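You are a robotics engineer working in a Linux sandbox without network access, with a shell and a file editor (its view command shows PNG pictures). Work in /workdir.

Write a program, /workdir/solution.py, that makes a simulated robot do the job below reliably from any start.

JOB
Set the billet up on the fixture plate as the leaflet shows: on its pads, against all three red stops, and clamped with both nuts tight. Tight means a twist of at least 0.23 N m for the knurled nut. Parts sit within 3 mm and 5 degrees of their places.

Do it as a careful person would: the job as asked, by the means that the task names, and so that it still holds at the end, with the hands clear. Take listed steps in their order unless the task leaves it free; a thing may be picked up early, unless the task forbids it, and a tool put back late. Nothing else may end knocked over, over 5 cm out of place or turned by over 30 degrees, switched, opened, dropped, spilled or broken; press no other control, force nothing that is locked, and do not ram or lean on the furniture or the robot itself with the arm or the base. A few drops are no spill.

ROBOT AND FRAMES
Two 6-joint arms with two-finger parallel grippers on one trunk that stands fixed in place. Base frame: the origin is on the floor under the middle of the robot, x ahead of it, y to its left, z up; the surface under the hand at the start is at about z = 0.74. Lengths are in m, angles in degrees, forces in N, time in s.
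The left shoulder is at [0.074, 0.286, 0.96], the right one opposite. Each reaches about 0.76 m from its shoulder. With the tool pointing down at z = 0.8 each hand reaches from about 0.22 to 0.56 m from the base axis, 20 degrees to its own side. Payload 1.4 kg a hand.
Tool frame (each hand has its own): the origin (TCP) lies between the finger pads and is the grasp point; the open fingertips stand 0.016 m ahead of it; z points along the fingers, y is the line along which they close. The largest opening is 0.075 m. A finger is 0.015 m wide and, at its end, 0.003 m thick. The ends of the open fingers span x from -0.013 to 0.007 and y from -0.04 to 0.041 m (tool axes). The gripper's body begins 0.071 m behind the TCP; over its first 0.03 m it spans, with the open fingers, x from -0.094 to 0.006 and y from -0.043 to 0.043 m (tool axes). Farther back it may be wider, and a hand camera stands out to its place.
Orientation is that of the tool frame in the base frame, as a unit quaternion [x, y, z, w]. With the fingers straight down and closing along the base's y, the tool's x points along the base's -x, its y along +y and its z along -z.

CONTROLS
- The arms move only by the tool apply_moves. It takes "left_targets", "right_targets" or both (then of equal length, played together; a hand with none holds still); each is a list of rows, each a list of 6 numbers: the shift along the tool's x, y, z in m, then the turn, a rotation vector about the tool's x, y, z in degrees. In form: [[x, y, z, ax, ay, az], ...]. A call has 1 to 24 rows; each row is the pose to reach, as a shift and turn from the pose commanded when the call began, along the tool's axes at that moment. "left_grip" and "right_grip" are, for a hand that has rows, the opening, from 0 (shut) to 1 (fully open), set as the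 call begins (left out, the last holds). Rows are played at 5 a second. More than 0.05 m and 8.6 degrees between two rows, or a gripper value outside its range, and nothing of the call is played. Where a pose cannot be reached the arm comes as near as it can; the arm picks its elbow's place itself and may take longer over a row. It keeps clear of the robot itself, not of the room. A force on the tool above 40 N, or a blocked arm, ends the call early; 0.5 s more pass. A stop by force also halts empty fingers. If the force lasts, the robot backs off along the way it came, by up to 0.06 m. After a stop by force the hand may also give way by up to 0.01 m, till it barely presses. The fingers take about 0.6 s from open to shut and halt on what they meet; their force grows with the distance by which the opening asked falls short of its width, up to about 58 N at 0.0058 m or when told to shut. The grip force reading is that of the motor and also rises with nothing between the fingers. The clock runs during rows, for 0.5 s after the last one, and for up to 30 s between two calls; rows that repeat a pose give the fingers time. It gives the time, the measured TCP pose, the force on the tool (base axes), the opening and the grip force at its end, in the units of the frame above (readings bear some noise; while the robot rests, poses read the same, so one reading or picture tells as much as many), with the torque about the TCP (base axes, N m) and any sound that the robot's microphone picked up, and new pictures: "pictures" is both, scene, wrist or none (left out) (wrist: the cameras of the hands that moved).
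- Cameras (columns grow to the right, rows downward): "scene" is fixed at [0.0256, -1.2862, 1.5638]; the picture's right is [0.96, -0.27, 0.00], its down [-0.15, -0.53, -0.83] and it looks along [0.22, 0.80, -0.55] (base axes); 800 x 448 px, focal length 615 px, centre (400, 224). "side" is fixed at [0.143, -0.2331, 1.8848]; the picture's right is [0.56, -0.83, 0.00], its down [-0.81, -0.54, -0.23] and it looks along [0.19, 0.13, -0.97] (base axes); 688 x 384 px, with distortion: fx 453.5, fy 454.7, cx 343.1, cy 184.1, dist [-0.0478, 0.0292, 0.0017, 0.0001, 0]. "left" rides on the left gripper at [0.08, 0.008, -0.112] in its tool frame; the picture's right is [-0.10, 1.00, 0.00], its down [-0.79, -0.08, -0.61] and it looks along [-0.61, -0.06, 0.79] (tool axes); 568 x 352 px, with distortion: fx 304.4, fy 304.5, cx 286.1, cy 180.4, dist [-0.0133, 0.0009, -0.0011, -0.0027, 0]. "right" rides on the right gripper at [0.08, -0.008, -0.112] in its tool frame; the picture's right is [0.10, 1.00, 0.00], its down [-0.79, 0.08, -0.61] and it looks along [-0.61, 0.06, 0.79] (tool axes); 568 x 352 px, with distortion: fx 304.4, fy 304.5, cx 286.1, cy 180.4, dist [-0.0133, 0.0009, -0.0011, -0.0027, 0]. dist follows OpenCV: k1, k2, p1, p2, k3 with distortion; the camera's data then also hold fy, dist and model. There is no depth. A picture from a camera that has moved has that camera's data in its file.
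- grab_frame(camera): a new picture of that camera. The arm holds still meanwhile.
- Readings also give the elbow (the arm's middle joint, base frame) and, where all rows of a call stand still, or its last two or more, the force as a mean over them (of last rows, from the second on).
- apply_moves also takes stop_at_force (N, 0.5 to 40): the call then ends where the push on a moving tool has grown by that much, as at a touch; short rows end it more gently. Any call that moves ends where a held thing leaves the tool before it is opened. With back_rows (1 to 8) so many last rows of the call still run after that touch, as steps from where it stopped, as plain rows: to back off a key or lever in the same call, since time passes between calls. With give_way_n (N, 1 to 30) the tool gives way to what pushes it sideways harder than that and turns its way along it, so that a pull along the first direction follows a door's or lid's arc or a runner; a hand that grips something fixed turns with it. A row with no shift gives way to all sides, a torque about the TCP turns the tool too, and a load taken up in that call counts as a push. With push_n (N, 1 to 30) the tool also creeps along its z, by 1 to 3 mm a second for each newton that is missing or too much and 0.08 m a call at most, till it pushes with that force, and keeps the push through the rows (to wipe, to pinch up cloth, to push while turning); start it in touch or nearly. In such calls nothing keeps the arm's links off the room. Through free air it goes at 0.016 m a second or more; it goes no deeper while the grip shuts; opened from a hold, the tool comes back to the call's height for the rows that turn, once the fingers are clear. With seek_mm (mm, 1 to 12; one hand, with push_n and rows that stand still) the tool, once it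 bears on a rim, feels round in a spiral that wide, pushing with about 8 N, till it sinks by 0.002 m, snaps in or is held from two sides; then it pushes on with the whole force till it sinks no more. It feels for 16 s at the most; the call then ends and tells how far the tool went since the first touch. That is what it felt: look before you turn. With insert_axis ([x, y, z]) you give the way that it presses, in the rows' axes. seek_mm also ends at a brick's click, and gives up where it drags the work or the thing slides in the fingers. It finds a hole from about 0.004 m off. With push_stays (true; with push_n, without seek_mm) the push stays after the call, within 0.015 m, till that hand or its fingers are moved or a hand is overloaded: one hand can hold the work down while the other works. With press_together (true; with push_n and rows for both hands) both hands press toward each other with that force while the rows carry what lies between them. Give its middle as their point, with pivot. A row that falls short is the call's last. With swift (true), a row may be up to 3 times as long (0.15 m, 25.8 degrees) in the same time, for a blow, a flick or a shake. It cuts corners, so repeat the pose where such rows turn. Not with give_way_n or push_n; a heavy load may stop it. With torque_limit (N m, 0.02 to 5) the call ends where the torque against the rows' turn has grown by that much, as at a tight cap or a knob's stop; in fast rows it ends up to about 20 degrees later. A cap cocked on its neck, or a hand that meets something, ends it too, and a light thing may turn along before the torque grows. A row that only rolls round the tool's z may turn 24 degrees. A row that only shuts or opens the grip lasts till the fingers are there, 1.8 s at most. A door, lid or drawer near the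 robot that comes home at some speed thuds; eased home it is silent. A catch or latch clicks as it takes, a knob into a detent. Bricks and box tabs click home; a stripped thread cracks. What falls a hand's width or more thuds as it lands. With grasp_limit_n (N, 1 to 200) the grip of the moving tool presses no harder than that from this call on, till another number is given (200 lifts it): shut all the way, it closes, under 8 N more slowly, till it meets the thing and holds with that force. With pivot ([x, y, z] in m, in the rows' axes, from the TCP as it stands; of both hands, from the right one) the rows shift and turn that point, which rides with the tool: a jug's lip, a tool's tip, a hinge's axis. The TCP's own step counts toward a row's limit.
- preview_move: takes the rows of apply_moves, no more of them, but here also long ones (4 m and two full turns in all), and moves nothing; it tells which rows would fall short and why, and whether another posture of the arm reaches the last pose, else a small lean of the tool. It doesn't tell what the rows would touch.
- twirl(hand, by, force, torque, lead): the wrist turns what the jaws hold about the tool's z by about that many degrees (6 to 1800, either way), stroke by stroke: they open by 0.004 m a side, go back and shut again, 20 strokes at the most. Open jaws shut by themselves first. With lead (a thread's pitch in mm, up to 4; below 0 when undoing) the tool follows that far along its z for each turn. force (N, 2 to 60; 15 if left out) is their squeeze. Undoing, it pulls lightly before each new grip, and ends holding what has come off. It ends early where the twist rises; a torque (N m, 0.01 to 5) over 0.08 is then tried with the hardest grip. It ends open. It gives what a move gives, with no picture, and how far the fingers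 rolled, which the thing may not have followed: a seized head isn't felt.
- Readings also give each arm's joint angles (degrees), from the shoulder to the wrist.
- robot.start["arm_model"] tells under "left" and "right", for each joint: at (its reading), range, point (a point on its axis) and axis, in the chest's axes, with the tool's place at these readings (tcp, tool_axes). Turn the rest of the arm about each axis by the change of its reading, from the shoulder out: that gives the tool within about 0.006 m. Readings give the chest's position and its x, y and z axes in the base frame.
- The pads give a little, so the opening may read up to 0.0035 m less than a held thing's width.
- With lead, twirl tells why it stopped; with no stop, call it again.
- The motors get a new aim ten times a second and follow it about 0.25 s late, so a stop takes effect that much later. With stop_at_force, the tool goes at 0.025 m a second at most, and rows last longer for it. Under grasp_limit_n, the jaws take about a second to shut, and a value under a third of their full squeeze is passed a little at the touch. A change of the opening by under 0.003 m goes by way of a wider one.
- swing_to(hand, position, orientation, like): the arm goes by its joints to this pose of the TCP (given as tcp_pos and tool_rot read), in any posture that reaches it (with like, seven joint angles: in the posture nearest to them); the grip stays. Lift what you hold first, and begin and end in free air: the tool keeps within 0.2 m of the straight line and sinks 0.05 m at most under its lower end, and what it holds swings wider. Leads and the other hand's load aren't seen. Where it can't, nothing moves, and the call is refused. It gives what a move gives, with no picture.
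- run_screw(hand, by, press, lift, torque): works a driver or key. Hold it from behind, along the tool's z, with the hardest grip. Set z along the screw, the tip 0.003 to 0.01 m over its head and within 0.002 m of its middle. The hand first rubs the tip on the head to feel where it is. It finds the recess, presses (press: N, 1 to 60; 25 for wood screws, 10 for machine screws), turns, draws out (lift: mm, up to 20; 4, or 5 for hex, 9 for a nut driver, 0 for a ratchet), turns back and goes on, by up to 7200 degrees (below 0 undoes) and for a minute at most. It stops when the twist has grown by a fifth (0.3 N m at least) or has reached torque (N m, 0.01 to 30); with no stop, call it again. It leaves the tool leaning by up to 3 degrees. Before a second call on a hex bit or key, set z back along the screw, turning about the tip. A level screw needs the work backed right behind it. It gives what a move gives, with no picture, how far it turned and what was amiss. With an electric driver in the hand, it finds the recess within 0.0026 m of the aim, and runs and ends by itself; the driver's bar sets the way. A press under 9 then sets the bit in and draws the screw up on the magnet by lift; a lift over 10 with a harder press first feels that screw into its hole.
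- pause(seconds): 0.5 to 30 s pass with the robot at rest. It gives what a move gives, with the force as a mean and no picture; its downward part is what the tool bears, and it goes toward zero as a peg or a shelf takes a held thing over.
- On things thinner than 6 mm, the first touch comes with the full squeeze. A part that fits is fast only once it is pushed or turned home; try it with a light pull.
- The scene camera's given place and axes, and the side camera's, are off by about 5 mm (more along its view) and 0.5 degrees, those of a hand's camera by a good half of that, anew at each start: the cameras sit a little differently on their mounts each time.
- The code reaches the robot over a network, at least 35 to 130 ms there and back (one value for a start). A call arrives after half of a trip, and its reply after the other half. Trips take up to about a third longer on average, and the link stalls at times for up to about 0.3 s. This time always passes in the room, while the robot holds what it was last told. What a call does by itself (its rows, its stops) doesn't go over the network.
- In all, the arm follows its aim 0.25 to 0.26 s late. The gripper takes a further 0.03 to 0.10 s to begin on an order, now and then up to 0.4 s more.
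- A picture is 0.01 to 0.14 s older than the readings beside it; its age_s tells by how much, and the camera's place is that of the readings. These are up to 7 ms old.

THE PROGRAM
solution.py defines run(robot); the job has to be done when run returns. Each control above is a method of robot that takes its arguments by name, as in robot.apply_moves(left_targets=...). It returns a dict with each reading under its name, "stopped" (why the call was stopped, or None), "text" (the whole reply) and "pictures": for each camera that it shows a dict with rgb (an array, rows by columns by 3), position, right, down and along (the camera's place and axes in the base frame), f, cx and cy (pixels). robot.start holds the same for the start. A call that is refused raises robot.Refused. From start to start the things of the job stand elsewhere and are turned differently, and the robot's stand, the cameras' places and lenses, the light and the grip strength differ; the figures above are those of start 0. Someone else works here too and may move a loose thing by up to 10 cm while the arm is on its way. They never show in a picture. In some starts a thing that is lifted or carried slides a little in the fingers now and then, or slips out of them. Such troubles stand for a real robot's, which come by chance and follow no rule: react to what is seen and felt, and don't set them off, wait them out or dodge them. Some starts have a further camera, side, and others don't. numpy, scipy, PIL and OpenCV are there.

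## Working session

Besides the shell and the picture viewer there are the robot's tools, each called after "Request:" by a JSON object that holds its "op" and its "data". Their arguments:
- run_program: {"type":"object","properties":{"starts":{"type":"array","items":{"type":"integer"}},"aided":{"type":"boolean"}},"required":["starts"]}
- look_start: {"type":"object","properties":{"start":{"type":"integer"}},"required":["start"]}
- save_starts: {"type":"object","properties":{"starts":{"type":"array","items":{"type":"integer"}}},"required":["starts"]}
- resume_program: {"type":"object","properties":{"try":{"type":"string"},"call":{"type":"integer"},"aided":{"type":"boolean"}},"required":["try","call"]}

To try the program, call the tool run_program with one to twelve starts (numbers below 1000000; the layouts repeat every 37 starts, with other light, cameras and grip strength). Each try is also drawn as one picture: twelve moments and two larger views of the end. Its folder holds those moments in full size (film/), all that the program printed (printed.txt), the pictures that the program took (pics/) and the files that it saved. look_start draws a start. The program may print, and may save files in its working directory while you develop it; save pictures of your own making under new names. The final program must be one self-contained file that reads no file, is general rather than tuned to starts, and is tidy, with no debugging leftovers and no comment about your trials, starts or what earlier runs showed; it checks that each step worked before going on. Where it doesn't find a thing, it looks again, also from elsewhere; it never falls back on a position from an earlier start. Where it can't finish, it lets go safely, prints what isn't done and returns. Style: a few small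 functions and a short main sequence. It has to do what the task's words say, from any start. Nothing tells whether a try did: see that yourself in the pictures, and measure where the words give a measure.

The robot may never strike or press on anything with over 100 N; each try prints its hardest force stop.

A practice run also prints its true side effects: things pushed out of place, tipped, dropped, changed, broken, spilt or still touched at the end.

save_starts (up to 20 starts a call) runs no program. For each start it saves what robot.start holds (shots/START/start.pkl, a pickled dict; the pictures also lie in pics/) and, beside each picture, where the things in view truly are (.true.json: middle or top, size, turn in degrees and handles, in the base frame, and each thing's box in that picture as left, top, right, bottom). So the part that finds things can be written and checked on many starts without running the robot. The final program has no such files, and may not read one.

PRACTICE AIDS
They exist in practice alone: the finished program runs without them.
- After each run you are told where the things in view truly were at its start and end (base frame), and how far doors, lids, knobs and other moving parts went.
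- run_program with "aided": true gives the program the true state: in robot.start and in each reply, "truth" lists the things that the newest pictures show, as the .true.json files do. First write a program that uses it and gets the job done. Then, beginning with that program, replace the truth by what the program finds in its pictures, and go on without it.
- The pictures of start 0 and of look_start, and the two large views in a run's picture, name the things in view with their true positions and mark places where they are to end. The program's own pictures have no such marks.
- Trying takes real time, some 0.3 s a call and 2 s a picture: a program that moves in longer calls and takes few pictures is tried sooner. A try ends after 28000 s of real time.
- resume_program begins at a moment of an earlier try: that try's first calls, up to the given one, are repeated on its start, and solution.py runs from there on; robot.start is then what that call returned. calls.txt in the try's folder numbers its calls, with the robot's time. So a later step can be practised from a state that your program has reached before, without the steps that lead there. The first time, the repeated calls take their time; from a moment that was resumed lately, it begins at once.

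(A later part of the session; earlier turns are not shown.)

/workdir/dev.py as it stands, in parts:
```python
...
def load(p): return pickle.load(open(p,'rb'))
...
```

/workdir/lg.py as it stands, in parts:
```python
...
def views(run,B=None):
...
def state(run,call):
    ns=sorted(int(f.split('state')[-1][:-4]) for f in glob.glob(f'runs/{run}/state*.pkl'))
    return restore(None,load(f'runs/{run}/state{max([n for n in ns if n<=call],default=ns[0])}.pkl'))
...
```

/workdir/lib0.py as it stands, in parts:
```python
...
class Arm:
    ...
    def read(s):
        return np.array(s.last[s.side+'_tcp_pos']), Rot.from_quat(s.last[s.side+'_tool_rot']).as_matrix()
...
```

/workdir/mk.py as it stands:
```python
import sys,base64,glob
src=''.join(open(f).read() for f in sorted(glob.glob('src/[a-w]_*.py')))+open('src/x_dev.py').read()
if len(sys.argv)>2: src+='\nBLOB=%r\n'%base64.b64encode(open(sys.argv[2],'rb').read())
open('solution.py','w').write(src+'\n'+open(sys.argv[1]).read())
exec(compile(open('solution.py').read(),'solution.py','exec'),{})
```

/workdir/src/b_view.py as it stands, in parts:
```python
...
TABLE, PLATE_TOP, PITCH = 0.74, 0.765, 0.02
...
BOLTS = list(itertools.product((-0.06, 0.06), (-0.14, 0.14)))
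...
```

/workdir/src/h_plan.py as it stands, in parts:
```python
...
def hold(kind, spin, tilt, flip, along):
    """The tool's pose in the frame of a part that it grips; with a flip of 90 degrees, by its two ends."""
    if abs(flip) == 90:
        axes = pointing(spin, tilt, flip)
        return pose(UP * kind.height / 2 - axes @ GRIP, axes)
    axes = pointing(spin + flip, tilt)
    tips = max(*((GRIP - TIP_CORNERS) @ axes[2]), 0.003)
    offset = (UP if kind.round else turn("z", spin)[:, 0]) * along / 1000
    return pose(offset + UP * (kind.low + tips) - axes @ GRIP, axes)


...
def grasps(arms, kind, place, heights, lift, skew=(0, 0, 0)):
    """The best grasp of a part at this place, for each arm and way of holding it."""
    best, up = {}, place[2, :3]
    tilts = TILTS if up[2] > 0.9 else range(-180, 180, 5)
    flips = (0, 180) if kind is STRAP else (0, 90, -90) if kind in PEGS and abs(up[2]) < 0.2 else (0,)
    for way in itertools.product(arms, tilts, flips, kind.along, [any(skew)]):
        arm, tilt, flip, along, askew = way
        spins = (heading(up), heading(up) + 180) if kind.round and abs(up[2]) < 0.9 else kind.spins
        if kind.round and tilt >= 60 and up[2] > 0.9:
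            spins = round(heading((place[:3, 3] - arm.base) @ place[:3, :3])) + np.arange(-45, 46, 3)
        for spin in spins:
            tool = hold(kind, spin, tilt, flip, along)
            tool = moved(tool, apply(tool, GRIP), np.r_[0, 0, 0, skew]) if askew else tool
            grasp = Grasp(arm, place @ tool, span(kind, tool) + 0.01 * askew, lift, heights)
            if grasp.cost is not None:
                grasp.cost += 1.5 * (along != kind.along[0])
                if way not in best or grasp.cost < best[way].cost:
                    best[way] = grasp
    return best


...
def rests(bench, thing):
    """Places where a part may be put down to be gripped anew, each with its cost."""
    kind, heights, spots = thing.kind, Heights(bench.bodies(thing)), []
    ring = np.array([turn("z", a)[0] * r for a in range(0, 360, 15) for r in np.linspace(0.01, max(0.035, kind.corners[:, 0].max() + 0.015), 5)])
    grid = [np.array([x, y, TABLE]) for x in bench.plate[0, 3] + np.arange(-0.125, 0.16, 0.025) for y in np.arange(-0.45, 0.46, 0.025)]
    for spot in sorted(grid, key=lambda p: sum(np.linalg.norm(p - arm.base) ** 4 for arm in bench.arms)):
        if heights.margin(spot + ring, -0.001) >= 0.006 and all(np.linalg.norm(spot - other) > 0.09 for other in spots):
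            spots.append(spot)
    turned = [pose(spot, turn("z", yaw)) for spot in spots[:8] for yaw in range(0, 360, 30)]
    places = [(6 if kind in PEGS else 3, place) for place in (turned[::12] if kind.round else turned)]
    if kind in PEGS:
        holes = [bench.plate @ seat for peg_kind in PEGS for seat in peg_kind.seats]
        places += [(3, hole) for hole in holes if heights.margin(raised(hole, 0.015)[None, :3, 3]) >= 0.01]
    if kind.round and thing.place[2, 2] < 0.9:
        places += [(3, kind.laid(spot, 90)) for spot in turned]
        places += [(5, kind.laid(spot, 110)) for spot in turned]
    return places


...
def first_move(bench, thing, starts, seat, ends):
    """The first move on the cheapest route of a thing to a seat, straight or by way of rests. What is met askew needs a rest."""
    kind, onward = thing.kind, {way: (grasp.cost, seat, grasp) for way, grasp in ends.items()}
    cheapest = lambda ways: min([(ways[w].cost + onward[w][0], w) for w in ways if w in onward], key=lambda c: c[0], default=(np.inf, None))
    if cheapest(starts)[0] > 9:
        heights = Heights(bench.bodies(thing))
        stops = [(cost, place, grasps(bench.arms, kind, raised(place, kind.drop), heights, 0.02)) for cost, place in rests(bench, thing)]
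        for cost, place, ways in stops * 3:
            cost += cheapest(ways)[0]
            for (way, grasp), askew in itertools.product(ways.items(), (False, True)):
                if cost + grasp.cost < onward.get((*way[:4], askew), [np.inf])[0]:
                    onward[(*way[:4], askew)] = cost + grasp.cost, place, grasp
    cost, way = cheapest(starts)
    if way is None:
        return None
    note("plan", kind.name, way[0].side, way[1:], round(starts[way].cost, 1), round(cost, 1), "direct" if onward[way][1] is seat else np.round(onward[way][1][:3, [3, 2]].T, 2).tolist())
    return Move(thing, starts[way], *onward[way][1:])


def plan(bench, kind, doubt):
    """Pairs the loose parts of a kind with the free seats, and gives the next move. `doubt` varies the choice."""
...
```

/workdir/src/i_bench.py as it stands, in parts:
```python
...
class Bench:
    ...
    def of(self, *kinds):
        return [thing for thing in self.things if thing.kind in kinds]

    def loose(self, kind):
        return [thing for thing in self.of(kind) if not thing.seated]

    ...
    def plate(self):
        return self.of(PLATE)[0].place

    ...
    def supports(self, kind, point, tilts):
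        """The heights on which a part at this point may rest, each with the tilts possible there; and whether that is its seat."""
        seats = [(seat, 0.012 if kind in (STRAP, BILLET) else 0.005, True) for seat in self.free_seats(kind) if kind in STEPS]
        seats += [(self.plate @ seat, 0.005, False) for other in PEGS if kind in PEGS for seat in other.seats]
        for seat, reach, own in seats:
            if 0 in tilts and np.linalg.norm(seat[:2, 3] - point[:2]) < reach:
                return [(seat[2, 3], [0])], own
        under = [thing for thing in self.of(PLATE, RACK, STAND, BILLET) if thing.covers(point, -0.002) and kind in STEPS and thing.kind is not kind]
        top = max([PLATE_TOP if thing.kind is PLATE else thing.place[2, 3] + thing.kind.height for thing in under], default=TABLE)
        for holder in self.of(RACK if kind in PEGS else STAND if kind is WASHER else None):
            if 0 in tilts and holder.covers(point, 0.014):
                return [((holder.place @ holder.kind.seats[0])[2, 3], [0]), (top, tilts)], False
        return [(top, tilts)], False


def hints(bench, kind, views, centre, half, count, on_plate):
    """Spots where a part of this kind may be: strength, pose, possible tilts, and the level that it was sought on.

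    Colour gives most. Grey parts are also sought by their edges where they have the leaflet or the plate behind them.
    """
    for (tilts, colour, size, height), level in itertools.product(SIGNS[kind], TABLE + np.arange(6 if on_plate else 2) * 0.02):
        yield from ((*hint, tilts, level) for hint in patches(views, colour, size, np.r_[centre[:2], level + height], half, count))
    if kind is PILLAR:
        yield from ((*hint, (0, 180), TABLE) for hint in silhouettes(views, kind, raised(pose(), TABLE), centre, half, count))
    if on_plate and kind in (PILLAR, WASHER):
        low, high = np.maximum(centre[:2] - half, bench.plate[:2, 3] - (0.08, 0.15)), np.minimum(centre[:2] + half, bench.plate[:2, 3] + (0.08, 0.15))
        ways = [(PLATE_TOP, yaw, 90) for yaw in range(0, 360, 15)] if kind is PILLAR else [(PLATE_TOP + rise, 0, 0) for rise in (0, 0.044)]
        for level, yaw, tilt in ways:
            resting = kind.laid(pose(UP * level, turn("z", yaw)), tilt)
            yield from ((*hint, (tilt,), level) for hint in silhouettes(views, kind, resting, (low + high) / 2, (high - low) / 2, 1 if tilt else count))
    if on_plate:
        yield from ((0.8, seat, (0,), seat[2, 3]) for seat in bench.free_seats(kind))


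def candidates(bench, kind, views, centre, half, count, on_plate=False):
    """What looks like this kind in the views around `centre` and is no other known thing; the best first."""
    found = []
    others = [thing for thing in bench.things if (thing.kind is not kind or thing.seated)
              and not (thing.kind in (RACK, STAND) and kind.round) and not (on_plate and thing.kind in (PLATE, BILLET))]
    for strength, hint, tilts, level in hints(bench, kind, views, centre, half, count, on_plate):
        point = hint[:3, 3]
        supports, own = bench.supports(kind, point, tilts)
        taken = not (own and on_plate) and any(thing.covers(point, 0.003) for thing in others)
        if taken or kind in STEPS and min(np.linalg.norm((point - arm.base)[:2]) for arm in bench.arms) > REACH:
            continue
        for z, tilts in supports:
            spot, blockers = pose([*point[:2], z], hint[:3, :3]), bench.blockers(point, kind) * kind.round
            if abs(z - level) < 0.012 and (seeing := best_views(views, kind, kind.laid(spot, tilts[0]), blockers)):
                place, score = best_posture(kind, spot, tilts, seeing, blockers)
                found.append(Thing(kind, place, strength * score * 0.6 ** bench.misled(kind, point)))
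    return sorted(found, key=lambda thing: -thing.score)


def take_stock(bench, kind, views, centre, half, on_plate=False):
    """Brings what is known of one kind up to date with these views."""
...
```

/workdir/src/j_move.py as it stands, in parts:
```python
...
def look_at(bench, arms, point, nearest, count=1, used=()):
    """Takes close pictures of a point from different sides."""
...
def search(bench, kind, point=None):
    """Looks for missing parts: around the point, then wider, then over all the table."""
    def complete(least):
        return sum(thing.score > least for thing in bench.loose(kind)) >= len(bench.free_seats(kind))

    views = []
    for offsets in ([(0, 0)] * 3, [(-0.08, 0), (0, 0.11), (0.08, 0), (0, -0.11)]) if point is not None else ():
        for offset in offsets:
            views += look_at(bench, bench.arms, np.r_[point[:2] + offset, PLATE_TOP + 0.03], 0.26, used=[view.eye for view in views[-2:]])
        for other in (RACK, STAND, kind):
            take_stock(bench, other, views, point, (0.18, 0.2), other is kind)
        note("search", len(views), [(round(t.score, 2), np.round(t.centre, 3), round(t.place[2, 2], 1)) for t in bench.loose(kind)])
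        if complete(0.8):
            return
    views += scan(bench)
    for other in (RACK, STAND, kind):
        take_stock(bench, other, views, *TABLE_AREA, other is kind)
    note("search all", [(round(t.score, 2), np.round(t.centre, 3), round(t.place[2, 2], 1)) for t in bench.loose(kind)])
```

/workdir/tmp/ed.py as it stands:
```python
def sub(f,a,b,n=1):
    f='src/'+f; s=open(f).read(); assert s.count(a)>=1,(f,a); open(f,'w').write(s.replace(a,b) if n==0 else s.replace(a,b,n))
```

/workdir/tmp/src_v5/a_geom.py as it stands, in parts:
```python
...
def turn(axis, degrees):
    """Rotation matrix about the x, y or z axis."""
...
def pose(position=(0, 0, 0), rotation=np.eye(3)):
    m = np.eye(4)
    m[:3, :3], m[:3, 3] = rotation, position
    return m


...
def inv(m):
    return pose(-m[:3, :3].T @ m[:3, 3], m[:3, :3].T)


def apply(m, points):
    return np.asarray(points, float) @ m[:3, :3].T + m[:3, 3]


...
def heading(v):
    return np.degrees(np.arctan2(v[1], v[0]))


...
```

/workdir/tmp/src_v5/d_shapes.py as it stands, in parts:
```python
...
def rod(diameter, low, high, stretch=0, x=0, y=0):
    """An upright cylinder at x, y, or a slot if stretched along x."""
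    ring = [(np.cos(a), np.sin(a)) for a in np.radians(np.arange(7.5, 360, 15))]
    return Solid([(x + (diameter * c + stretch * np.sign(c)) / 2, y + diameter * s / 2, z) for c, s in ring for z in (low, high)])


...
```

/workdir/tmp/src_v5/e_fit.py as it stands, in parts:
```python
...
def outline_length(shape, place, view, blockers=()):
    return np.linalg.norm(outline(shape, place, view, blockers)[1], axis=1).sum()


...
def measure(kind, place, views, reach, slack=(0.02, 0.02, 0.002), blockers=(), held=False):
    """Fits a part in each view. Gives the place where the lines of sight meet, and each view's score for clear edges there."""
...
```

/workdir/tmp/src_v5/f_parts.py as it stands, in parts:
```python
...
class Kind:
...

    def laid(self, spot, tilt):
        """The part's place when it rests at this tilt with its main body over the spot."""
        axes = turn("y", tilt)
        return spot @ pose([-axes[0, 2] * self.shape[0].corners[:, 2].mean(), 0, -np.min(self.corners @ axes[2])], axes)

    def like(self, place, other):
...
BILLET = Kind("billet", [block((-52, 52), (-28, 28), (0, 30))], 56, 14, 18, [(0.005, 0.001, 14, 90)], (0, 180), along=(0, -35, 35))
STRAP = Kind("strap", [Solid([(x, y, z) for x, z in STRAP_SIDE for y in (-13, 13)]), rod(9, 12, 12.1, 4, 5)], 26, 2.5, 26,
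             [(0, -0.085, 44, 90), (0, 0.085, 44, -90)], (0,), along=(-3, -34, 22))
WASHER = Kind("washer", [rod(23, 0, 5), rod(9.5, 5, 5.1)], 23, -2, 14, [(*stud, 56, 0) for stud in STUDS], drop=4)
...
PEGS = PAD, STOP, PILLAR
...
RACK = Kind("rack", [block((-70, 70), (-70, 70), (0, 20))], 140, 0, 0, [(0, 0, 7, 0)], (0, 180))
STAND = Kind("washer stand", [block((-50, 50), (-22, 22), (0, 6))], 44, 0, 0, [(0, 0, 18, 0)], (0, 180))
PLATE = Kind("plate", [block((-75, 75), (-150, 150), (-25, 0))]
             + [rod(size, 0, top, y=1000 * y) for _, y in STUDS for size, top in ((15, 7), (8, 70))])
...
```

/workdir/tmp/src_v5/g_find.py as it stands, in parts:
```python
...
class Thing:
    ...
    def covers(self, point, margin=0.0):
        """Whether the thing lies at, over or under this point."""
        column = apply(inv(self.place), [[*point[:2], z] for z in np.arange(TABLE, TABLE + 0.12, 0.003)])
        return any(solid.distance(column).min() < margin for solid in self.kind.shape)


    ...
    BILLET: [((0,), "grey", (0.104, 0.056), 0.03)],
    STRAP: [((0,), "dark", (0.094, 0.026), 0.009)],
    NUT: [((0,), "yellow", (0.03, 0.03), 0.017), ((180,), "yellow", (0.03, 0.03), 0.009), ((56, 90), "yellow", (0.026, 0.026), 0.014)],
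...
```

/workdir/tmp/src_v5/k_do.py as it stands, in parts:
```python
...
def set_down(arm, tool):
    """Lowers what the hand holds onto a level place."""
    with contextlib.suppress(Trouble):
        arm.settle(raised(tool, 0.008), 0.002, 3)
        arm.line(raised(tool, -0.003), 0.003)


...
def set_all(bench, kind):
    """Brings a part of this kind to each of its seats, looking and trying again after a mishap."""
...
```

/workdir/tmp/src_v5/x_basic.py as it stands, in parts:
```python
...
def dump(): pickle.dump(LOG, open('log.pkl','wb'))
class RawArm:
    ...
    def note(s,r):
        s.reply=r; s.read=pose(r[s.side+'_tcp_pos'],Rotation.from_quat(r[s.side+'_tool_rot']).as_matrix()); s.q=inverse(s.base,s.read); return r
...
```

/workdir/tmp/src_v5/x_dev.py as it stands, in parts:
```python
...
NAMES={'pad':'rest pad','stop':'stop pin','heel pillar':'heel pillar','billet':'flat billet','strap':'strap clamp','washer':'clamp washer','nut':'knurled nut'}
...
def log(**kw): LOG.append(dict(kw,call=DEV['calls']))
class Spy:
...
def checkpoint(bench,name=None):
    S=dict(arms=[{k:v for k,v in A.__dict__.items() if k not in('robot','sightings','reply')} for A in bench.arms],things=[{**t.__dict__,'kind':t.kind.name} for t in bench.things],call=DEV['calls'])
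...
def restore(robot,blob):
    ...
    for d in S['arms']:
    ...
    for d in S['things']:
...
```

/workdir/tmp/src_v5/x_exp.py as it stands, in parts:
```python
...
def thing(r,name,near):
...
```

```bash
cd /workdir && cat > tmp/x.py <<'EOF'
exec(open('lg.py').read())
import os
for d in sorted(glob.glob('runs/0[2-9]*')):
    if not os.path.exists(d+'/log.pkl'): continue
    L=load(d+'/log.pkl'); S={}
    for l in L:
        for t in l.get('truth') or []:
            if t['name']=='strap clamp' and t['tilt']>20: S.setdefault((tuple(t['centre']),t['yaw'],t['tilt']),[]).append(l['call'])
    for k,c in S.items():
        if len(c)>1: print(d[5:],k,c[0],c[-1],len(c))
EOF
python - < tmp/x.py; grep -nE "checkpoint|plan strap|DROP strap|left the" runs/035_start40/notes.txt | sed -n '/plan strap/,$p' | head -20;  grep -nE "checkpoint|plan strap|DROP strap|left the" runs/035_start38/notes.txt | sed -n '/plan strap/,$p' | head -20
```

```text
027_start1 ((0.265, -0.312, 0.746), 77.0, 180) 401 451 14
027_start1 ((0.371, -0.067, 0.814), 91.0, 180) 470 812 9
027_start1 ((0.37, -0.067, 0.814), 91.0, 180) 503 561 13
027_start1 ((0.371, -0.066, 0.814), 90.0, 180) 671 703 7
032_start43 ((0.304, -0.132, 0.802), -90.0, 90) 763 869 42
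032_start43 ((0.303, -0.143, 0.799), -90.0, 91) 876 1053 77
032_start43 ((0.277, -0.14, 0.777), -98.0, 90) 1065 1197 47
032_start6 ((0.338, -0.132, 0.802), -93.0, 90) 587 692 42
032_start6 ((0.342, -0.135, 0.801), -94.0, 92) 701 875 78
035_start38 ((0.319, -0.358, 0.746), -12.0, 180) 697 746 14
035_start38 ((0.37, -0.066, 0.814), 90.0, 180) 762 1563 310
035_start40 ((0.438, -0.322, 0.753), 127.0, 90) 842 1302 188
194:789 plan strap right (0, 0, -3, False) 0.3 1.1 direct
199:806 CALL stopped in row 24 (right hand): the held thing left the tool; the commanded pose is now the measured one
200:808 TROUBLE the right arm was stopped on its way: stopped in row 24 (right hand): the held thing left the tool; the commanded pose is now the measured one
201:808 --- checkpoint
204:819 plan strap right (10, 0, -3, False) 1.0 2.0 direct
209:837 DROP strap pick [ 0.073 -0.22   0.83 ]
211:839 --- checkpoint
216:919 plan strap left (-5, 180, -3, False) 1.2 6.4 [[0.32, 0.35, 0.74], [0.0, 0.0, 1.0]]
220:926 --- checkpoint
225:1013 plan strap right (-15, 0, -3, False) 1.9 2.9 direct
233:1042 --- checkpoint
238:1047 --- checkpoint
240:1047 --- checkpoint
246:1132 --- checkpoint
249:1139 --- checkpoint
252:1201 plan strap left (0, 0, 22, False) 4.4 6.3 direct
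257:1213 --- checkpoint
263:1295 --- checkpoint
266:1305 --- checkpoint
185:672 plan strap right (0, 0, -3, False) 0.3 1.2 direct
190:693 DROP strap plate [-0.003 -0.124  0.884]
192:695 --- checkpoint
195:705 plan strap right (-15, 0, -3, False) 1.5 2.6 direct
203:731 --- checkpoint
208:736 --- checkpoint
209:736 plan strap right (-5, 180, -3, False) 0.4 3.3 direct
217:759 --- checkpoint
222:764 --- checkpoint
230:789 --- checkpoint
243:898 --- checkpoint
248:903 --- checkpoint
255:919 --- checkpoint
264:1007 --- checkpoint
275:1104 --- checkpoint
285:1193 --- checkpoint
291:1280 --- checkpoint
302:1372 --- checkpoint
313:1474 --- checkpoint
322:1566 --- checkpoint
```

```bash
cd /workdir && cat > tmp/x.py <<'EOF'
exec(open('tmp/ed.py').read())
sub('f_parts.py','''        """The part's place when it rests at this tilt with its main body over the spot."""
        axes = turn("y", tilt)
        return spot @ pose([-axes[0, 2] * self.shape[0].corners[:, 2].mean(), 0, -np.min(self.corners @ axes[2])], axes)
''','''        """The part's place when it rests at this tilt with its main body over the spot. A bar is rolled on its side unless told."""
        axes = turn(axis or ("y" if self.round else "x"), tilt)
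        return spot @ pose([*-axes[:2, 2] * self.shape[0].corners[:, 2].mean(), -np.min(self.corners @ axes[2])], axes)
''')
sub('f_parts.py','def laid(self, spot, tilt):','def laid(self, spot, tilt, axis=None):')
sub('f_parts.py','''for y in (-13, 13)]), rod(9, 12, 12.1, 4, 5)], 26, 2.5, 26,
''','''for y in (-13, 13)]), rod(9, 12, 12.1, 4, 5), rod(9, -0.1, 0, 4, 5)], 26, 2.5, 26,
''')
EOF
python - < tmp/x.py; cat > tmp/cls.py <<'EOF'
exec(open('lg.py').read())
import os
def trial(run,lo=0,hi=1e9):
    B=state(run,lo+5); V,N=views(run,B); out=[]
    cs=[n['call'] for n in N if n['line'].split()[1]=='approach' and lo<=n['call']<=hi]
    for c in cs:
        n=[n for n in N if n['call']==c and n.get('kind')=='strap']
        if not n: continue
        vs=[V[k] for k in sorted(V) if k<=c][-3:]; pl=n[0]['place']
        t=[t for t in vs[-1].truth or [] if t['name']=='strap clamp']
        if not t: continue
        t=min(t,key=lambda t:np.linalg.norm(np.array(t['centre'])-pl[:3,3]))
        spot=pose([*pl[:2,3],TABLE],turn('z',heading(pl[:,0]))); R=[]
        for tilt in (0,180,90,-90):
            for yaw in (0,180):
                p,s=measure(STRAP,STRAP.laid(spot@pose(rotation=turn('z',yaw)),tilt),vs,.007)
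                R.append((s-.6)@[outline_length(STRAP.shape,p,v) for v in vs])
        print(run,c,t['tilt'],np.round(R),'best',np.argmax(R),flush=True)
EOF
(cat tmp/cls.py; cat <<'EOF'
trial('027_start1',400,460); trial('035_start38',695,760); trial('035_start40',839,1050)
for d in sorted(glob.glob('runs/034*')+glob.glob('runs/031*')): trial(d[5:])
EOF
) | python -
```

```text
027_start1 419 0 [1805. 1084. 1527. 1177. -146. -273. -214. -377.] best 0
027_start1 448 180 [1327. 1019. 1550. 1196.   60.   68.   17.   92.] best 2
035_start38 712 0 [1780. 1056. 1560. 1285.    7.   -8.   30.  -43.] best 0
035_start38 743 180 [1295.  813. 1484. 1073.    7.  -17.  -50.  -14.] best 2
035_start40 926 90 [-471. -447. -400. -383. -372. -354. -430. -377.] best 5
035_start40 1021 0 [1767.  590. 1448.  978.    9.  140.  133.    5.] best 0
031_start11 387 0 [1939.  994. 1596. 1212.  151.  -13.   55.   53.] best 0
031_start11 417 0 [1693.  837. 1322. 1097. -381. -352. -392. -367.] best 0
031_start21 525 0 [1603.  812. 1378.  860.  -50. -182. -267.  -88.] best 0
031_start21 555 0 [1539.  613. 1383.  970. -307. -298. -219. -257.] best 0
031_start22 397 0 [ 771.  389.  667.  448. -289. -290. -299. -250.] best 0
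031_start22 416 0 [1714. 1155. 1461. 1197. -192. -264. -237. -296.] best 0
031_start22 443 0 [1412.  660. 1274.  924.  326.  272.  247.  313.] best 0
031_start24 430 0 [1703.  966. 1414. 1154.  289.  274.  253.   59.] best 0
031_start24 465 0 [1562.  793. 1274.  889. -219. -282. -368. -195.] best 0
031_start24 488 0 [1887. 1102. 1667. 1285. -118. -388. -134. -266.] best 0
031_start25 439 0 [1488.  752. 1273.  701. -138. -252. -200.  -83.] best 0
031_start25 474 0 [1340.  380.  972.  403.  -61. -186.  -56. -251.] best 0
031_start29 444 0 [1839. 1035. 1567. 1159.  405.  465.  563.  390.] best 0
031_start29 473 0 [1681.  794. 1295. 1031. -182. -395. -274. -146.] best 0
031_start30 465 0 [1788. 1079. 1534. 1251.  259.  120.  206.   33.] best 0
031_start30 497 0 [1890.  949. 1665. 1147.   43.  -36.   24. -282.] best 0
031_start32 380 0 [1751. 1013. 1472. 1122.  147.   74.  103.   68.] best 0
031_start32 412 0 [1817.  861. 1421. 1074.  -75. -237. -308. -203.] best 0
034_start117 390 0 [1825. 1190. 1638. 1243.  -70.  -87. -109. -126.] best 0
034_start117 411 0 [1888. 1093. 1636. 1312.  -72. -121.  -85. -157.] best 0
034_start117 441 0 [2143. 1035. 1724. 1307.  102.  -31.    4.  -65.] best 0
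034_start2 456 0 [1854. 1111. 1578. 1261. -100.  -24.   85.   -9.] best 0
034_start2 487 0 [1852.  851. 1402. 1090.  -90. -261. -204. -100.] best 0
034_start27 439 0 [1884.  916. 1551.  672. -239. -256. -248. -307.] best 0
034_start27 470 0 [1828.  712. 1604. 1188. -328. -276. -340. -302.] best 0
034_start27 495 0 [1821.  875. 1485. 1160.   98.  136.    3.   53.] best 0
034_start28 427 0 [1923. 1022. 1598. 1057.   90.   -9.  152.    5.] best 0
034_start28 457 0 [2098.  877. 1502. 1299. -179. -138. -273. -129.] best 0
034_start28 478 0 [1767.  609. 1344.  879.  152.  314.   11.  387.] best 0
034_start31 426 0 [1633.  800. 1353.  737.  -37.   -2.  -28.  -64.] best 0
034_start31 456 0 [1838.  713. 1369. 1150. -126.  -98. -209.  -55.] best 0
034_start60 554 0 [2092. 1117. 1760. 1221. -131. -204. -125. -289.] best 0
034_start60 584 0 [1820.  891. 1446. 1127.  294.  372.  378.  243.] best 0
034_start63 441 0 [1602.  893. 1381.  934. -230. -365. -248. -417.] best 0
034_start63 472 0 [1386.  720. 1101.  788.  -46.   -7.  -75.  -42.] best 0
```

```bash
cd /workdir && cat > tmp/x.py <<'EOF'
exec(open('tmp/ed.py').read())
sub('g_find.py','''    STRAP: [((0,), "dark", (0.094, 0.026), 0.009)],''','''    STRAP: [((0, 180), "dark", (0.094, 0.026), 0.009), ((90, -90), "dark", (0.094, 0.014), 0.02)],''')
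sub('h_plan.py','''    flips = (0, 180) if kind is STRAP else (0, 90, -90) if kind in PEGS and abs(up[2]) < 0.2 else (0,)
''','''    flips = (0, 180) if kind is STRAP else (0,)
    if kind in PEGS and abs(up[2]) < 0.2 or kind is STRAP and abs(up[1]) > 0.5:
        flips += (90, -90)
''')
sub('h_plan.py','''by its two ends."""''','''by its top and underside."""''')
sub('h_plan.py','''    """Places where a part may be put down to be gripped anew, each with its cost."""''','''    """Places where a part may be put down to be gripped anew, each with its cost. From a leaning one it falls over."""''')
sub('h_plan.py','''    places = [(6 if kind in PEGS else 3, place)''','''    if kind is STRAP and thing.place[2, 2] < 0.9:
        axis, lean = ("y", 68) if thing.place[2, 2] < -0.9 else ("x", 48)
        return [(3, kind.laid(spot, tilt, axis)) for spot in turned[:48] for tilt in (lean, -lean)]
    places = [(6 if kind in PEGS else 3, place)''')
sub('h_plan.py','''            cost += cheapest(ways)[0]
''','''            cost += 10 if kind is STRAP and place[2, 2] < 0.9 else cheapest(ways)[0]
''')
sub('i_bench.py','''under = [thing for thing in self.of(PLATE, RACK, STAND, BILLET) if''','''under = [thing for thing in self.of(PLATE, RACK, STAND, BILLET, STRAP) if''')
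sub('i_bench.py','''for rise in (0, 0.044)]''','''for rise in (0, 0.044, 0.056)]''')
sub('i_bench.py','''not (on_plate and thing.kind in (PLATE, BILLET))]''','''not (on_plate and thing.kind in (PLATE, BILLET, STRAP) and thing.kind is not kind)]''')
sub('i_bench.py','''        taken = not (own and on_plate) and any(thing.covers(point, 0.003) for thing in others)
        if taken or''','''        taken = not (own and on_plate) and any(thing.covers(point, 0.003) for thing in others)
        bolt = kind is WASHER and np.min(np.linalg.norm(apply(inv(bench.plate), point)[:2] - BOLTS, axis=1)) < 0.007
        if taken or bolt or''')
sub('j_move.py','''            views += look_at(bench, bench.arms, np.r_[point[:2] + offset, PLATE_TOP + 0.03], 0.26, used=[view.eye for view in views[-2:]])
''','''            with contextlib.suppress(Trouble):
                views += look_at(bench, bench.arms, np.r_[point[:2] + offset, PLATE_TOP + 0.03], 0.26, used=[view.eye for view in views[-2:]])
''')
EOF
python - < tmp/x.py; cat > tmp/x.py <<'EOF'
exec(open('lg.py').read())
def tr(V,name):
    return {(tuple(t['centre']),t['yaw'],t['tilt']) for v in V for t in v.truth or [] if t['name']==name}
for run,c0,a,b in (('035_start40',839,840,848),('035_start38',695,696,705),('027_start1',397,398,410)):
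    B=state(run,c0); V,N=views(run,B); vs=[v for c,v in V.items() if a<=c<=b]
    print(run,len(vs),tr(vs,'strap clamp')); pt=min((np.array(t[0]) for t in tr(vs,'strap clamp') if t[2]>20),key=lambda p:p[0])
    t0=time.time(); take_stock(B,STRAP,vs,pt+[.03,.03,0],(.18,.2),True); print([(round(t.score,2),t.centre,t.place[2,:3]) for t in B.loose(STRAP)],time.time()-t0)
    for t in B.loose(STRAP):
        if t.place[2,2]>.9: t.seated=False; B.things.remove(t)
    t0=time.time(); m=plan(B,STRAP,0); print(time.time()-t0)
    if m: print(m.arm.side,(m.origin@m.pick)[:3,[2,1,3]].T,(m.place@m.put)[:3,[2,1,3]].T,m.width)
EOF
python - < tmp/x.py
```

```text
035_start40 3 {((0.256, -0.433, 0.746), -98.0, 0), ((0.438, -0.322, 0.753), 127.0, 90)}
[(1.24, array([ 0.44, -0.32,  0.75]), array([0., 1., 0.])), (0.95, array([ 0.26, -0.43,  0.75]), array([0., 0., 1.]))] 1.656872272491455
plan strap right (-5, -90, -3, False) 0.6 19.8 [[0.51, 0.0, 0.75], [0.74, -0.0, 0.67]]
13.340031862258911
right [[-0.05  0.07 -1.  ]
 [ 0.8   0.6   0.  ]
 [ 0.44 -0.32  0.76]] [[ 0.67 -0.09 -0.74]
 [-0.74  0.   -0.67]
 [ 0.51  0.    0.76]] 0.0121
035_start38 3 {((0.237, -0.286, 0.746), 94.0, 0), ((0.319, -0.358, 0.746), -12.0, 180)}
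[(1.38, array([ 0.23, -0.29,  0.75]), array([0., 0., 1.])), (1.2, array([ 0.32, -0.36,  0.75]), array([ 0.,  0., -1.]))] 1.4831411838531494
7.617215871810913
027_start1 2 {((0.265, -0.312, 0.746), 77.0, 180), ((0.361, -0.408, 0.746), -148.0, 0)}
[(1.61, array([ 0.36, -0.41,  0.75]), array([0., 0., 1.])), (1.13, array([ 0.26, -0.31,  0.75]), array([ 0.,  0., -1.]))] 1.3661160469055176
plan strap right (140, 180, 22, True) 5.7 28.7 [[0.24, 0.14, 0.78], [0.0, 0.93, 0.37]]
9.743167638778687
right [[ 0.05  0.64 -0.77]
 [ 1.   -0.08 -0.  ]
 [ 0.25 -0.34  0.76]] [[ 0.    0.95 -0.31]
 [-1.    0.   -0.  ]
 [ 0.24  0.13  0.81]] 0.026
```

```bash
cd /workdir && cat > tmp/x.py <<'EOF'
exec(open('tmp/ed.py').read())
sub('h_plan.py','''        axis, lean = ("y", 68) if thing.place[2, 2] < -0.9 else ("x", 48)
        return [(3, kind.laid(spot, tilt, axis)) for spot in turned[:48] for tilt in (lean, -lean)]
''','''        axis, tilts = ("y", (180, 73, -73)) if thing.place[2, 2] < -0.9 else ("x", (48, -48))
        return [(3, kind.laid(spot, tilt, axis)) for spot in turned[:60] for tilt in tilts]
''')
sub('h_plan.py','''            cost += 10 if kind is STRAP and place[2, 2] < 0.9 else cheapest(ways)[0]
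''','''            cost += 10 if kind is STRAP and 0 < place[2, 2] < 0.9 else cheapest(ways)[0]
''')
EOF
python - < tmp/x.py; cat > tmp/x.py <<'EOF'
exec(open('lg.py').read())
R=np.random.default_rng(0)
for run,c0 in (('035_start40',839),('035_start38',695),('027_start1',397),('034_start27',478),('034_start63',430),('034_start2',450)):
  for tilt in (180,180,90):
    B=state(run,c0); L=B.loose(STRAP); t=L[0]
    for o in L[1:]: B.things.remove(o)
    t.place=STRAP.laid(pose([*t.place[:2,3],TABLE],turn('z',R.uniform(0,360))),tilt)
    if t.place[0,3]<.2 or B.of(PLATE)[0].covers(t.centre,.05): t.place[:2,3]=B.plate[:2,3]+[0,-.25]
    print(run,tilt,t.centre,round(heading(t.place[:,0])))
    for k in range(3):
        t0=time.time(); m=plan(B,STRAP,0); print('   ',round(time.time()-t0),m is not None and ((m.origin@m.pick)[:3,2],(m.place@m.put)[:3,2]),flush=True)
        if m is None or m.place[2,2]>0: break
        t.place=m.place
EOF
python - < tmp/x.py
```

```text
035_start40 180 [ 0.26 -0.43  0.75] -131
plan strap right (145, 0, -34, False) 4.0 27.0 [[0.24, 0.19, 0.78], [0.0, 0.96, 0.29]]
    13 (array([-0.37, -0.43, -0.82]), array([ 0.  ,  0.95, -0.31]))
035_start40 180 [ 0.26 -0.43  0.75] 97
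plan strap right (140, 0, -34, False) 4.2 26.1 [[0.24, 0.19, 0.78], [0.0, 0.96, 0.29]]
    13 (array([-0.08,  0.64, -0.77]), array([ 0.  ,  0.92, -0.39]))
035_start40 90 [ 0.26 -0.43  0.75] 15
plan strap right (0, -90, -3, False) 0.3 19.5 [[0.24, -0.35, 0.75], [-0.37, -0.64, 0.67]]
    24 (array([ 0.,  0., -1.]), array([-0.33, -0.58, -0.74]))
035_start38 180 [ 0.23 -0.29  0.75] 6
plan strap right (175, 180, -3, False) 0.2 33.1 [[0.24, 0.05, 0.75], [-0.0, -0.0, -1.0]]
    21 (array([-0.09, -0.01, -1.  ]), array([-0.  , -0.09, -1.  ]))
plan strap left (-130, 0, -3, False) 7.0 25.4 [[0.24, 0.25, 0.78], [-0.48, -0.83, 0.29]]
    19 (array([-0.  , -0.77, -0.64]), array([-0.42, -0.73, -0.54]))
035_start38 180 [ 0.23 -0.29  0.75] -67
plan strap right (140, 180, 22, False) 4.3 26.1 [[0.24, 0.14, 0.78], [0.0, 0.96, 0.29]]
    18 (array([-0.25,  0.59, -0.77]), array([ 0.  ,  0.92, -0.39]))
035_start38 90 [ 0.23 -0.29  0.75] -31
plan strap right (-5, -90, -3, False) 0.3 19.5 [[0.51, 0.0, 0.75], [0.74, -0.0, 0.67]]
    20 (array([-0.07,  0.05, -1.  ]), array([ 0.67, -0.09, -0.74]))
027_start1 180 [ 0.36 -0.41  0.75] -142
plan strap right (140, 180, 22, True) 6.2 28.0 [[0.24, 0.14, 0.78], [0.0, 0.96, 0.29]]
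    19 (array([ 0.44,  0.47, -0.77]), array([ 0.  ,  0.92, -0.39]))
027_start1 180 [ 0.36 -0.41  0.75] -97
plan strap right (140, 180, 22, False) 4.4 26.3 [[0.24, 0.14, 0.78], [0.0, 0.96, 0.29]]
    17 (array([ 0.08,  0.64, -0.77]), array([ 0.  ,  0.92, -0.39]))
027_start1 90 [ 0.36 -0.41  0.75] -164
plan strap right (-180, 90, -3, False) 0.2 19.2 [[0.24, 0.05, 0.75], [-0.64, 0.37, 0.67]]
    24 (array([ 0.,  0., -1.]), array([-0.58,  0.33, -0.74]))
034_start27 180 [ 0.43 -0.38  0.75] -23
plan strap right (-130, 180, -3, False) 5.9 25.0 [[0.44, -0.33, 0.78], [0.48, 0.83, 0.29]]
    13 (array([ 0.7 , -0.3 , -0.64]), array([ 0.42,  0.73, -0.54]))
034_start27 180 [ 0.43 -0.38  0.75] -66
plan strap right (-130, 180, -3, True) 6.9 26.0 [[0.44, -0.33, 0.78], [0.48, 0.83, 0.29]]
    18 (array([ 0.4 , -0.65, -0.64]), array([ 0.42,  0.73, -0.54]))
034_start27 90 [ 0.43 -0.38  0.75] 1
plan strap right (5, -90, -3, False) 0.2 19.7 [[0.44, -0.32, 0.75], [0.64, -0.37, 0.67]]
    17 (array([ 0.09,  0.  , -1.  ]), array([ 0.62, -0.26, -0.74]))
034_start63 180 [ 0.42 -0.35  0.75] -51
plan strap right (-130, 180, -3, True) 7.7 26.2 [[0.29, -0.31, 0.78], [0.0, 0.96, 0.29]]
    18 (array([ 0.56, -0.53, -0.64]), array([ 0.  ,  0.84, -0.54]))
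034_start63 180 [ 0.42 -0.35  0.75] 12
plan strap right (-130, 180, -3, False) 5.9 24.3 [[0.29, -0.31, 0.78], [0.0, 0.96, 0.29]]
    18 (array([ 0.75,  0.16, -0.64]), array([ 0.  ,  0.84, -0.54]))
034_start63 90 [ 0.41 -0.35  0.75] -97
plan strap right (-180, 90, -3, False) 0.8 19.8 [[0.29, -0.3, 0.75], [0.0, 0.74, 0.67]]
    32 (array([-0.,  0., -1.]), array([ 0.  ,  0.67, -0.74]))
034_start2 180 [ 0.35 -0.32  0.75] 63
plan strap right (-130, 180, -3, False) 6.2 24.7 [[0.34, -0.36, 0.78], [0.0, 0.96, 0.29]]
    16 (array([ 0.34,  0.68, -0.64]), array([ 0.  ,  0.84, -0.54]))
034_start2 180 [ 0.35 -0.32  0.75] -49
plan strap right (-130, 180, -3, False) 6.5 25.0 [[0.34, -0.36, 0.78], [0.0, 0.96, 0.29]]
    18 (array([ 0.5 , -0.58, -0.64]), array([ 0.  ,  0.84, -0.54]))
034_start2 90 [ 0.35 -0.31  0.75] -165
plan strap right (-180, 90, -3, False) 0.2 19.1 [[0.34, -0.35, 0.75], [0.37, 0.64, 0.67]]
    23 (array([ 0.,  0., -1.]), array([ 0.33,  0.58, -0.74]))
```

```bash
cd /workdir && cat > tmp/x.py <<'EOF'
exec(open('tmp/ed.py').read())
sub('h_plan.py','''        return [(3, kind.laid(spot, tilt, axis)) for spot in turned[:60] for tilt in tilts]
''','''        places = [kind.laid(spot, tilt, axis) for spot in turned[:60] for tilt in tilts]
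        return [(3, pose(place[:3, 2] * [0.03, 0.03, 0]) @ place) for place in places]
''')
EOF
python - < tmp/x.py; cat > tmp/r4.py <<'EOF'
def run(robot):
    robot=Spy(robot); t0=time.time(); bench=restore(robot,BLOB)
    try:
        for kind in ONLY: set_all(bench,kind)
        print('done')
    except Exception as e:
        note('END',traceback.format_exc()); print(traceback.format_exc()[-300:])
    print([(t['centre'],t['yaw'],t['tilt']) for t in DEV['last'].get('truth') or [] if t['name']==NAMES[ONLY[-1].name]])
    checkpoint(bench); print(DEV['calls'],round(time.time()-t0),round(time.process_time())); dump()
EOF
(echo "ONLY=[STRAP]"; cat tmp/r4.py) > tmp/r5.py; python mk.py tmp/r5.py runs/035_start38/state695.pkl
```

```text
(no output)
```

Request:
{"op": "resume_program", "data": {"try": "runs/035_start38", "call": 695, "aided": true}}

```text
start 38: the program ran to its end; ended at 1982 s after 275 calls; force stops 0; side effects: none; picture: runs/040_start38/film.png
truly, at the start (base frame, m): rest pad middle [0.29, 0.199, 0.753], turned -173.0 degrees; rest pad middle [0.331, 0.218, 0.76], turned -176.0 degrees; rest pad middle [0.237, 0.117, 0.753], turned 134.0 degrees; stop pin middle [0.422, 0.283, 0.762], turned 109.0 degrees; stop pin middle [0.357, 0.037, 0.762], turned -147.0 degrees; stop pin middle [0.538, 0.121, 0.762], turned 111.0 degrees; heel pillar middle [0.255, 0.033, 0.769], turned 174.0 degrees; heel pillar middle [0.232, -0.036, 0.769], turned -138.0 degrees; flat billet middle [0.539, -0.073, 0.755], turned 116.0 degrees; strap clamp middle [0.237, -0.286, 0.746], turned 94.0 degrees; clamp washer middle [0.546, -0.355, 0.76], turned -70.0 degrees; strap clamp middle [0.361, -0.408, 0.746], turned -148.0 degrees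; clamp washer middle [0.565, -0.408, 0.76], turned -70.0 degrees; knurled nut middle [0.587, -0.284, 0.75], turned 120.0 degrees; knurled nut middle [0.484, -0.329, 0.75], turned -176.0 degrees; locator rack middle [0.407, 0.157, 0.75], turned -80.0 degrees
truly, at the end (base frame, m): rest pad middle [0.35, -0.11, 0.765], turned 82.0 degrees; rest pad middle [0.39, -0.11, 0.765], turned 153.0 degrees; stop pin middle [0.37, -0.089, 0.774], turned -10.0 degrees; stop pin middle [0.411, -0.19, 0.774], turned 93.0 degrees; stop pin middle [0.411, -0.13, 0.774], turned 81.0 degrees; heel pillar middle [0.37, -0.27, 0.78], turned -28.0 degrees; heel pillar middle [0.37, -0.03, 0.78], turned -138.0 degrees; flat billet middle [0.375, -0.149, 0.793], turned 89.0 degrees; strap clamp middle [0.369, -0.237, 0.814], turned -90.0 degrees; clamp washer middle [0.546, -0.355, 0.76], turned -70.0 degrees; strap clamp middle [0.371, -0.067, 0.814], turned 90.0 degrees; clamp washer middle [0.565, -0.408, 0.76], turned -70.0 degrees; knurled nut middle [0.587, -0.284, 0.75], turned 120.0 degrees; knurled nut middle [0.484, -0.329, 0.75], turned -176.0 degrees; locator rack middle [0.407, 0.157, 0.75], turned -80.0 degrees; washer stand middle [0.556, -0.381, 0.751], turned -70.0 degrees
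done
[([0.369, -0.237, 0.814], -90.0, 0), ([0.371, -0.067, 0.814], 90.0, 0)]
970 440 109
```

```bash
cd /workdir; cut -c1-200 $(ls -d runs/*_start38 | tail -1)/notes.txt
```

```text
695 --- checkpoint
695 plan strap right (-10, 0, -3, False) 1.6 2.6 direct
703 approach [(1.44, array([ 0.7,  0.5, -0.2]))]
703 refine [1.84 1.76 1.82] [ 0.  -0.3  0.1]
706 refine [1.83 1.75 1.82 1.76] [-0.2  0.  -0. ]
709 gripped 0.0254 [0.2 0.5 1.2]
715 plugs 29
715 line up [ 0.1 -0.6  0.2] [1.88 1.58 1.01 1.02 1.09] [-0. -0. -0.]
719 insert 0 0 [0 0] [-0.3 -1.1 -1.3] [-2. -0. -0.]
721 --- checkpoint
726 plugs 51
726 plugs 41
726 refine [1.61 1.37] [-0.6 -1.6 -0. ]
726 confirm True [-1.6  0.6 -0.   0.   0.   0.1]
726 --- checkpoint
788 search all [(1.41, array([ 0.314, -0.36 ,  0.746]), -1.0)]
788 plan strap right (145, 0, -34, True) 7.1 30.0 [[0.24, 0.17, 0.78], [0.0, 0.96, 0.29]]
795 approach [(1.56, array([1.2, 0.1, 0.1]))]
795 refine [1.64 2.   1.66] [0.1 0.  0.1]
798 refine [1.63 1.98 1.66 1.68] [-0.3  0.4  0.4]
804 gripped 0.0257 [-1.   0.4  0.4]
815 --- checkpoint
815 plan strap left (25, 0, -3, False) 4.9 6.4 direct
826 approach []
826 refine [0.11 0.16 0.58] [ 1.   4.7 -0. ]
826 TROUBLE the strap is no longer where it was
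826 --- checkpoint
837 search 3 [(0.69, array([0.238, 0.151, 0.746]), 1.0)]
850 search 7 [(0.77, array([0.238, 0.15 , 0.746]), 1.0)]
912 search all [(0.77, array([0.238, 0.15 , 0.746]), 1.0)]
912 plan strap left (-5, 180, -3, False) 0.6 5.9 [[0.32, 0.3, 0.74], [0.0, 0.0, 1.0]]
920 approach [(1.48, array([ 0.7,  0.1, -0.4]))]
920 refine [1.9  1.55 1.8 ] [ 0.  0. -0.]
923 refine [1.83 1.58 1.79 1.78] [-0.5  0.3 -0.1]
926 gripped 0.0254 [ 0.1  1.  -0.2]
935 --- checkpoint
935 plan strap left (10, 0, -3, False) 1.1 1.8 direct
943 approach [(1.44, array([0.3, 0.1, 0.3]))]
943 refine [1.9  1.69 1.84] [ 0.  -0.   0.2]
946 refine [1.89 1.68 1.84 1.75] [ 0.1 -0.1 -0.3]
950 gripped 0.0254 [-0.2 -0.9 -0.9]
956 plugs 30
956 line up [-0.  -0.3  0.1] [1.84 1.89 1.56 1.19 0.67] [ 0. -0.  0.]
963 insert 0 0 [0 0] [ 1.2 -1.7  1.5] [ 1. -0. -2.]
965 --- checkpoint
970 plugs 44
970 plugs 39
970 refine [1.56 1.59] [ 0.7 -1.9  0.1]
970 confirm True [ 1.9  0.7  0.1  0.   0.  -0.3]
970 --- checkpoint
```

```bash
cd /workdir; python mk.py tmp/r5.py runs/035_start40/state839.pkl
```

```text
(no output)
```

Request:
{"op": "resume_program", "data": {"try": "runs/035_start40", "call": 839, "aided": true}}

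```text
start 40: the program ran to its end; ended at 4104 s after 824 calls; force stops 0; side effects: none; picture: runs/041_start40/film.png
truly, at the start (base frame, m): rest pad middle [0.232, 0.146, 0.753], turned 179.0 degrees; rest pad middle [0.254, 0.092, 0.753], turned -94.0 degrees; rest pad middle [0.353, 0.077, 0.753], turned -145.0 degrees; stop pin middle [0.376, 0.334, 0.762], turned -64.0 degrees; stop pin middle [0.242, -0.014, 0.762], turned 85.0 degrees; stop pin middle [0.259, -0.129, 0.762], turned 24.0 degrees; heel pillar middle [0.237, 0.233, 0.769], turned -144.0 degrees; heel pillar middle [0.562, -0.026, 0.769], turned -41.0 degrees; flat billet middle [0.553, -0.13, 0.755], turned 72.0 degrees; strap clamp middle [0.256, -0.433, 0.746], turned -98.0 degrees; clamp washer middle [0.52, -0.363, 0.76], turned -63.0 degrees; strap clamp middle [0.333, -0.367, 0.746], turned 111.0 degrees; clamp washer middle [0.546, -0.413, 0.76], turned -63.0 degrees; knurled nut middle [0.292, -0.281, 0.75], turned -113.0 degrees; knurled nut middle [0.455, -0.363, 0.75], turned -98.0 degrees; locator rack middle [0.39, 0.19, 0.75], turned -90.0 degrees
truly, at the end (base frame, m): rest pad middle [0.39, -0.06, 0.765], turned -79.0 degrees; stop pin middle [0.37, -0.039, 0.774], turned -139.0 degrees; stop pin middle [0.411, -0.08, 0.774], turned 53.0 degrees; stop pin middle [0.411, -0.14, 0.774], turned -33.0 degrees; heel pillar middle [0.37, 0.02, 0.78], turned 141.0 degrees; heel pillar middle [0.37, -0.22, 0.78], turned -169.0 degrees; flat billet middle [0.375, -0.099, 0.793], turned 90.0 degrees; strap clamp middle [0.371, -0.186, 0.814], turned -90.0 degrees; clamp washer middle [0.52, -0.363, 0.76], turned -63.0 degrees; strap clamp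 middle [0.228, -0.382, 0.753], turned 146.0 degrees; clamp washer middle [0.546, -0.413, 0.76], turned -63.0 degrees; knurled nut middle [0.292, -0.281, 0.75], turned -113.0 degrees; knurled nut middle [0.51, -0.447, 0.753], turned -112.0 degrees; washer stand middle [0.533, -0.388, 0.751], turned -63.0 degrees; locator rack middle [0.39, 0.19, 0.75], turned -90.0 degrees
ck (most recent call last):
  File "solution.py", line 1620, in run
    for kind in ONLY: set_all(bench,kind)
                      ~~~~~~~^^^^^^^^^^^^
  File "solution.py", line 1491, in set_all
    raise Trouble(f"a {kind.name} is not in its place")
<run_path>.Trouble: a strap is not in its place

[([0.371, -0.186, 0.814], -90.0, 0), ([0.228, -0.382, 0.753], 146.0, 90)]
1663 2263 1124
```

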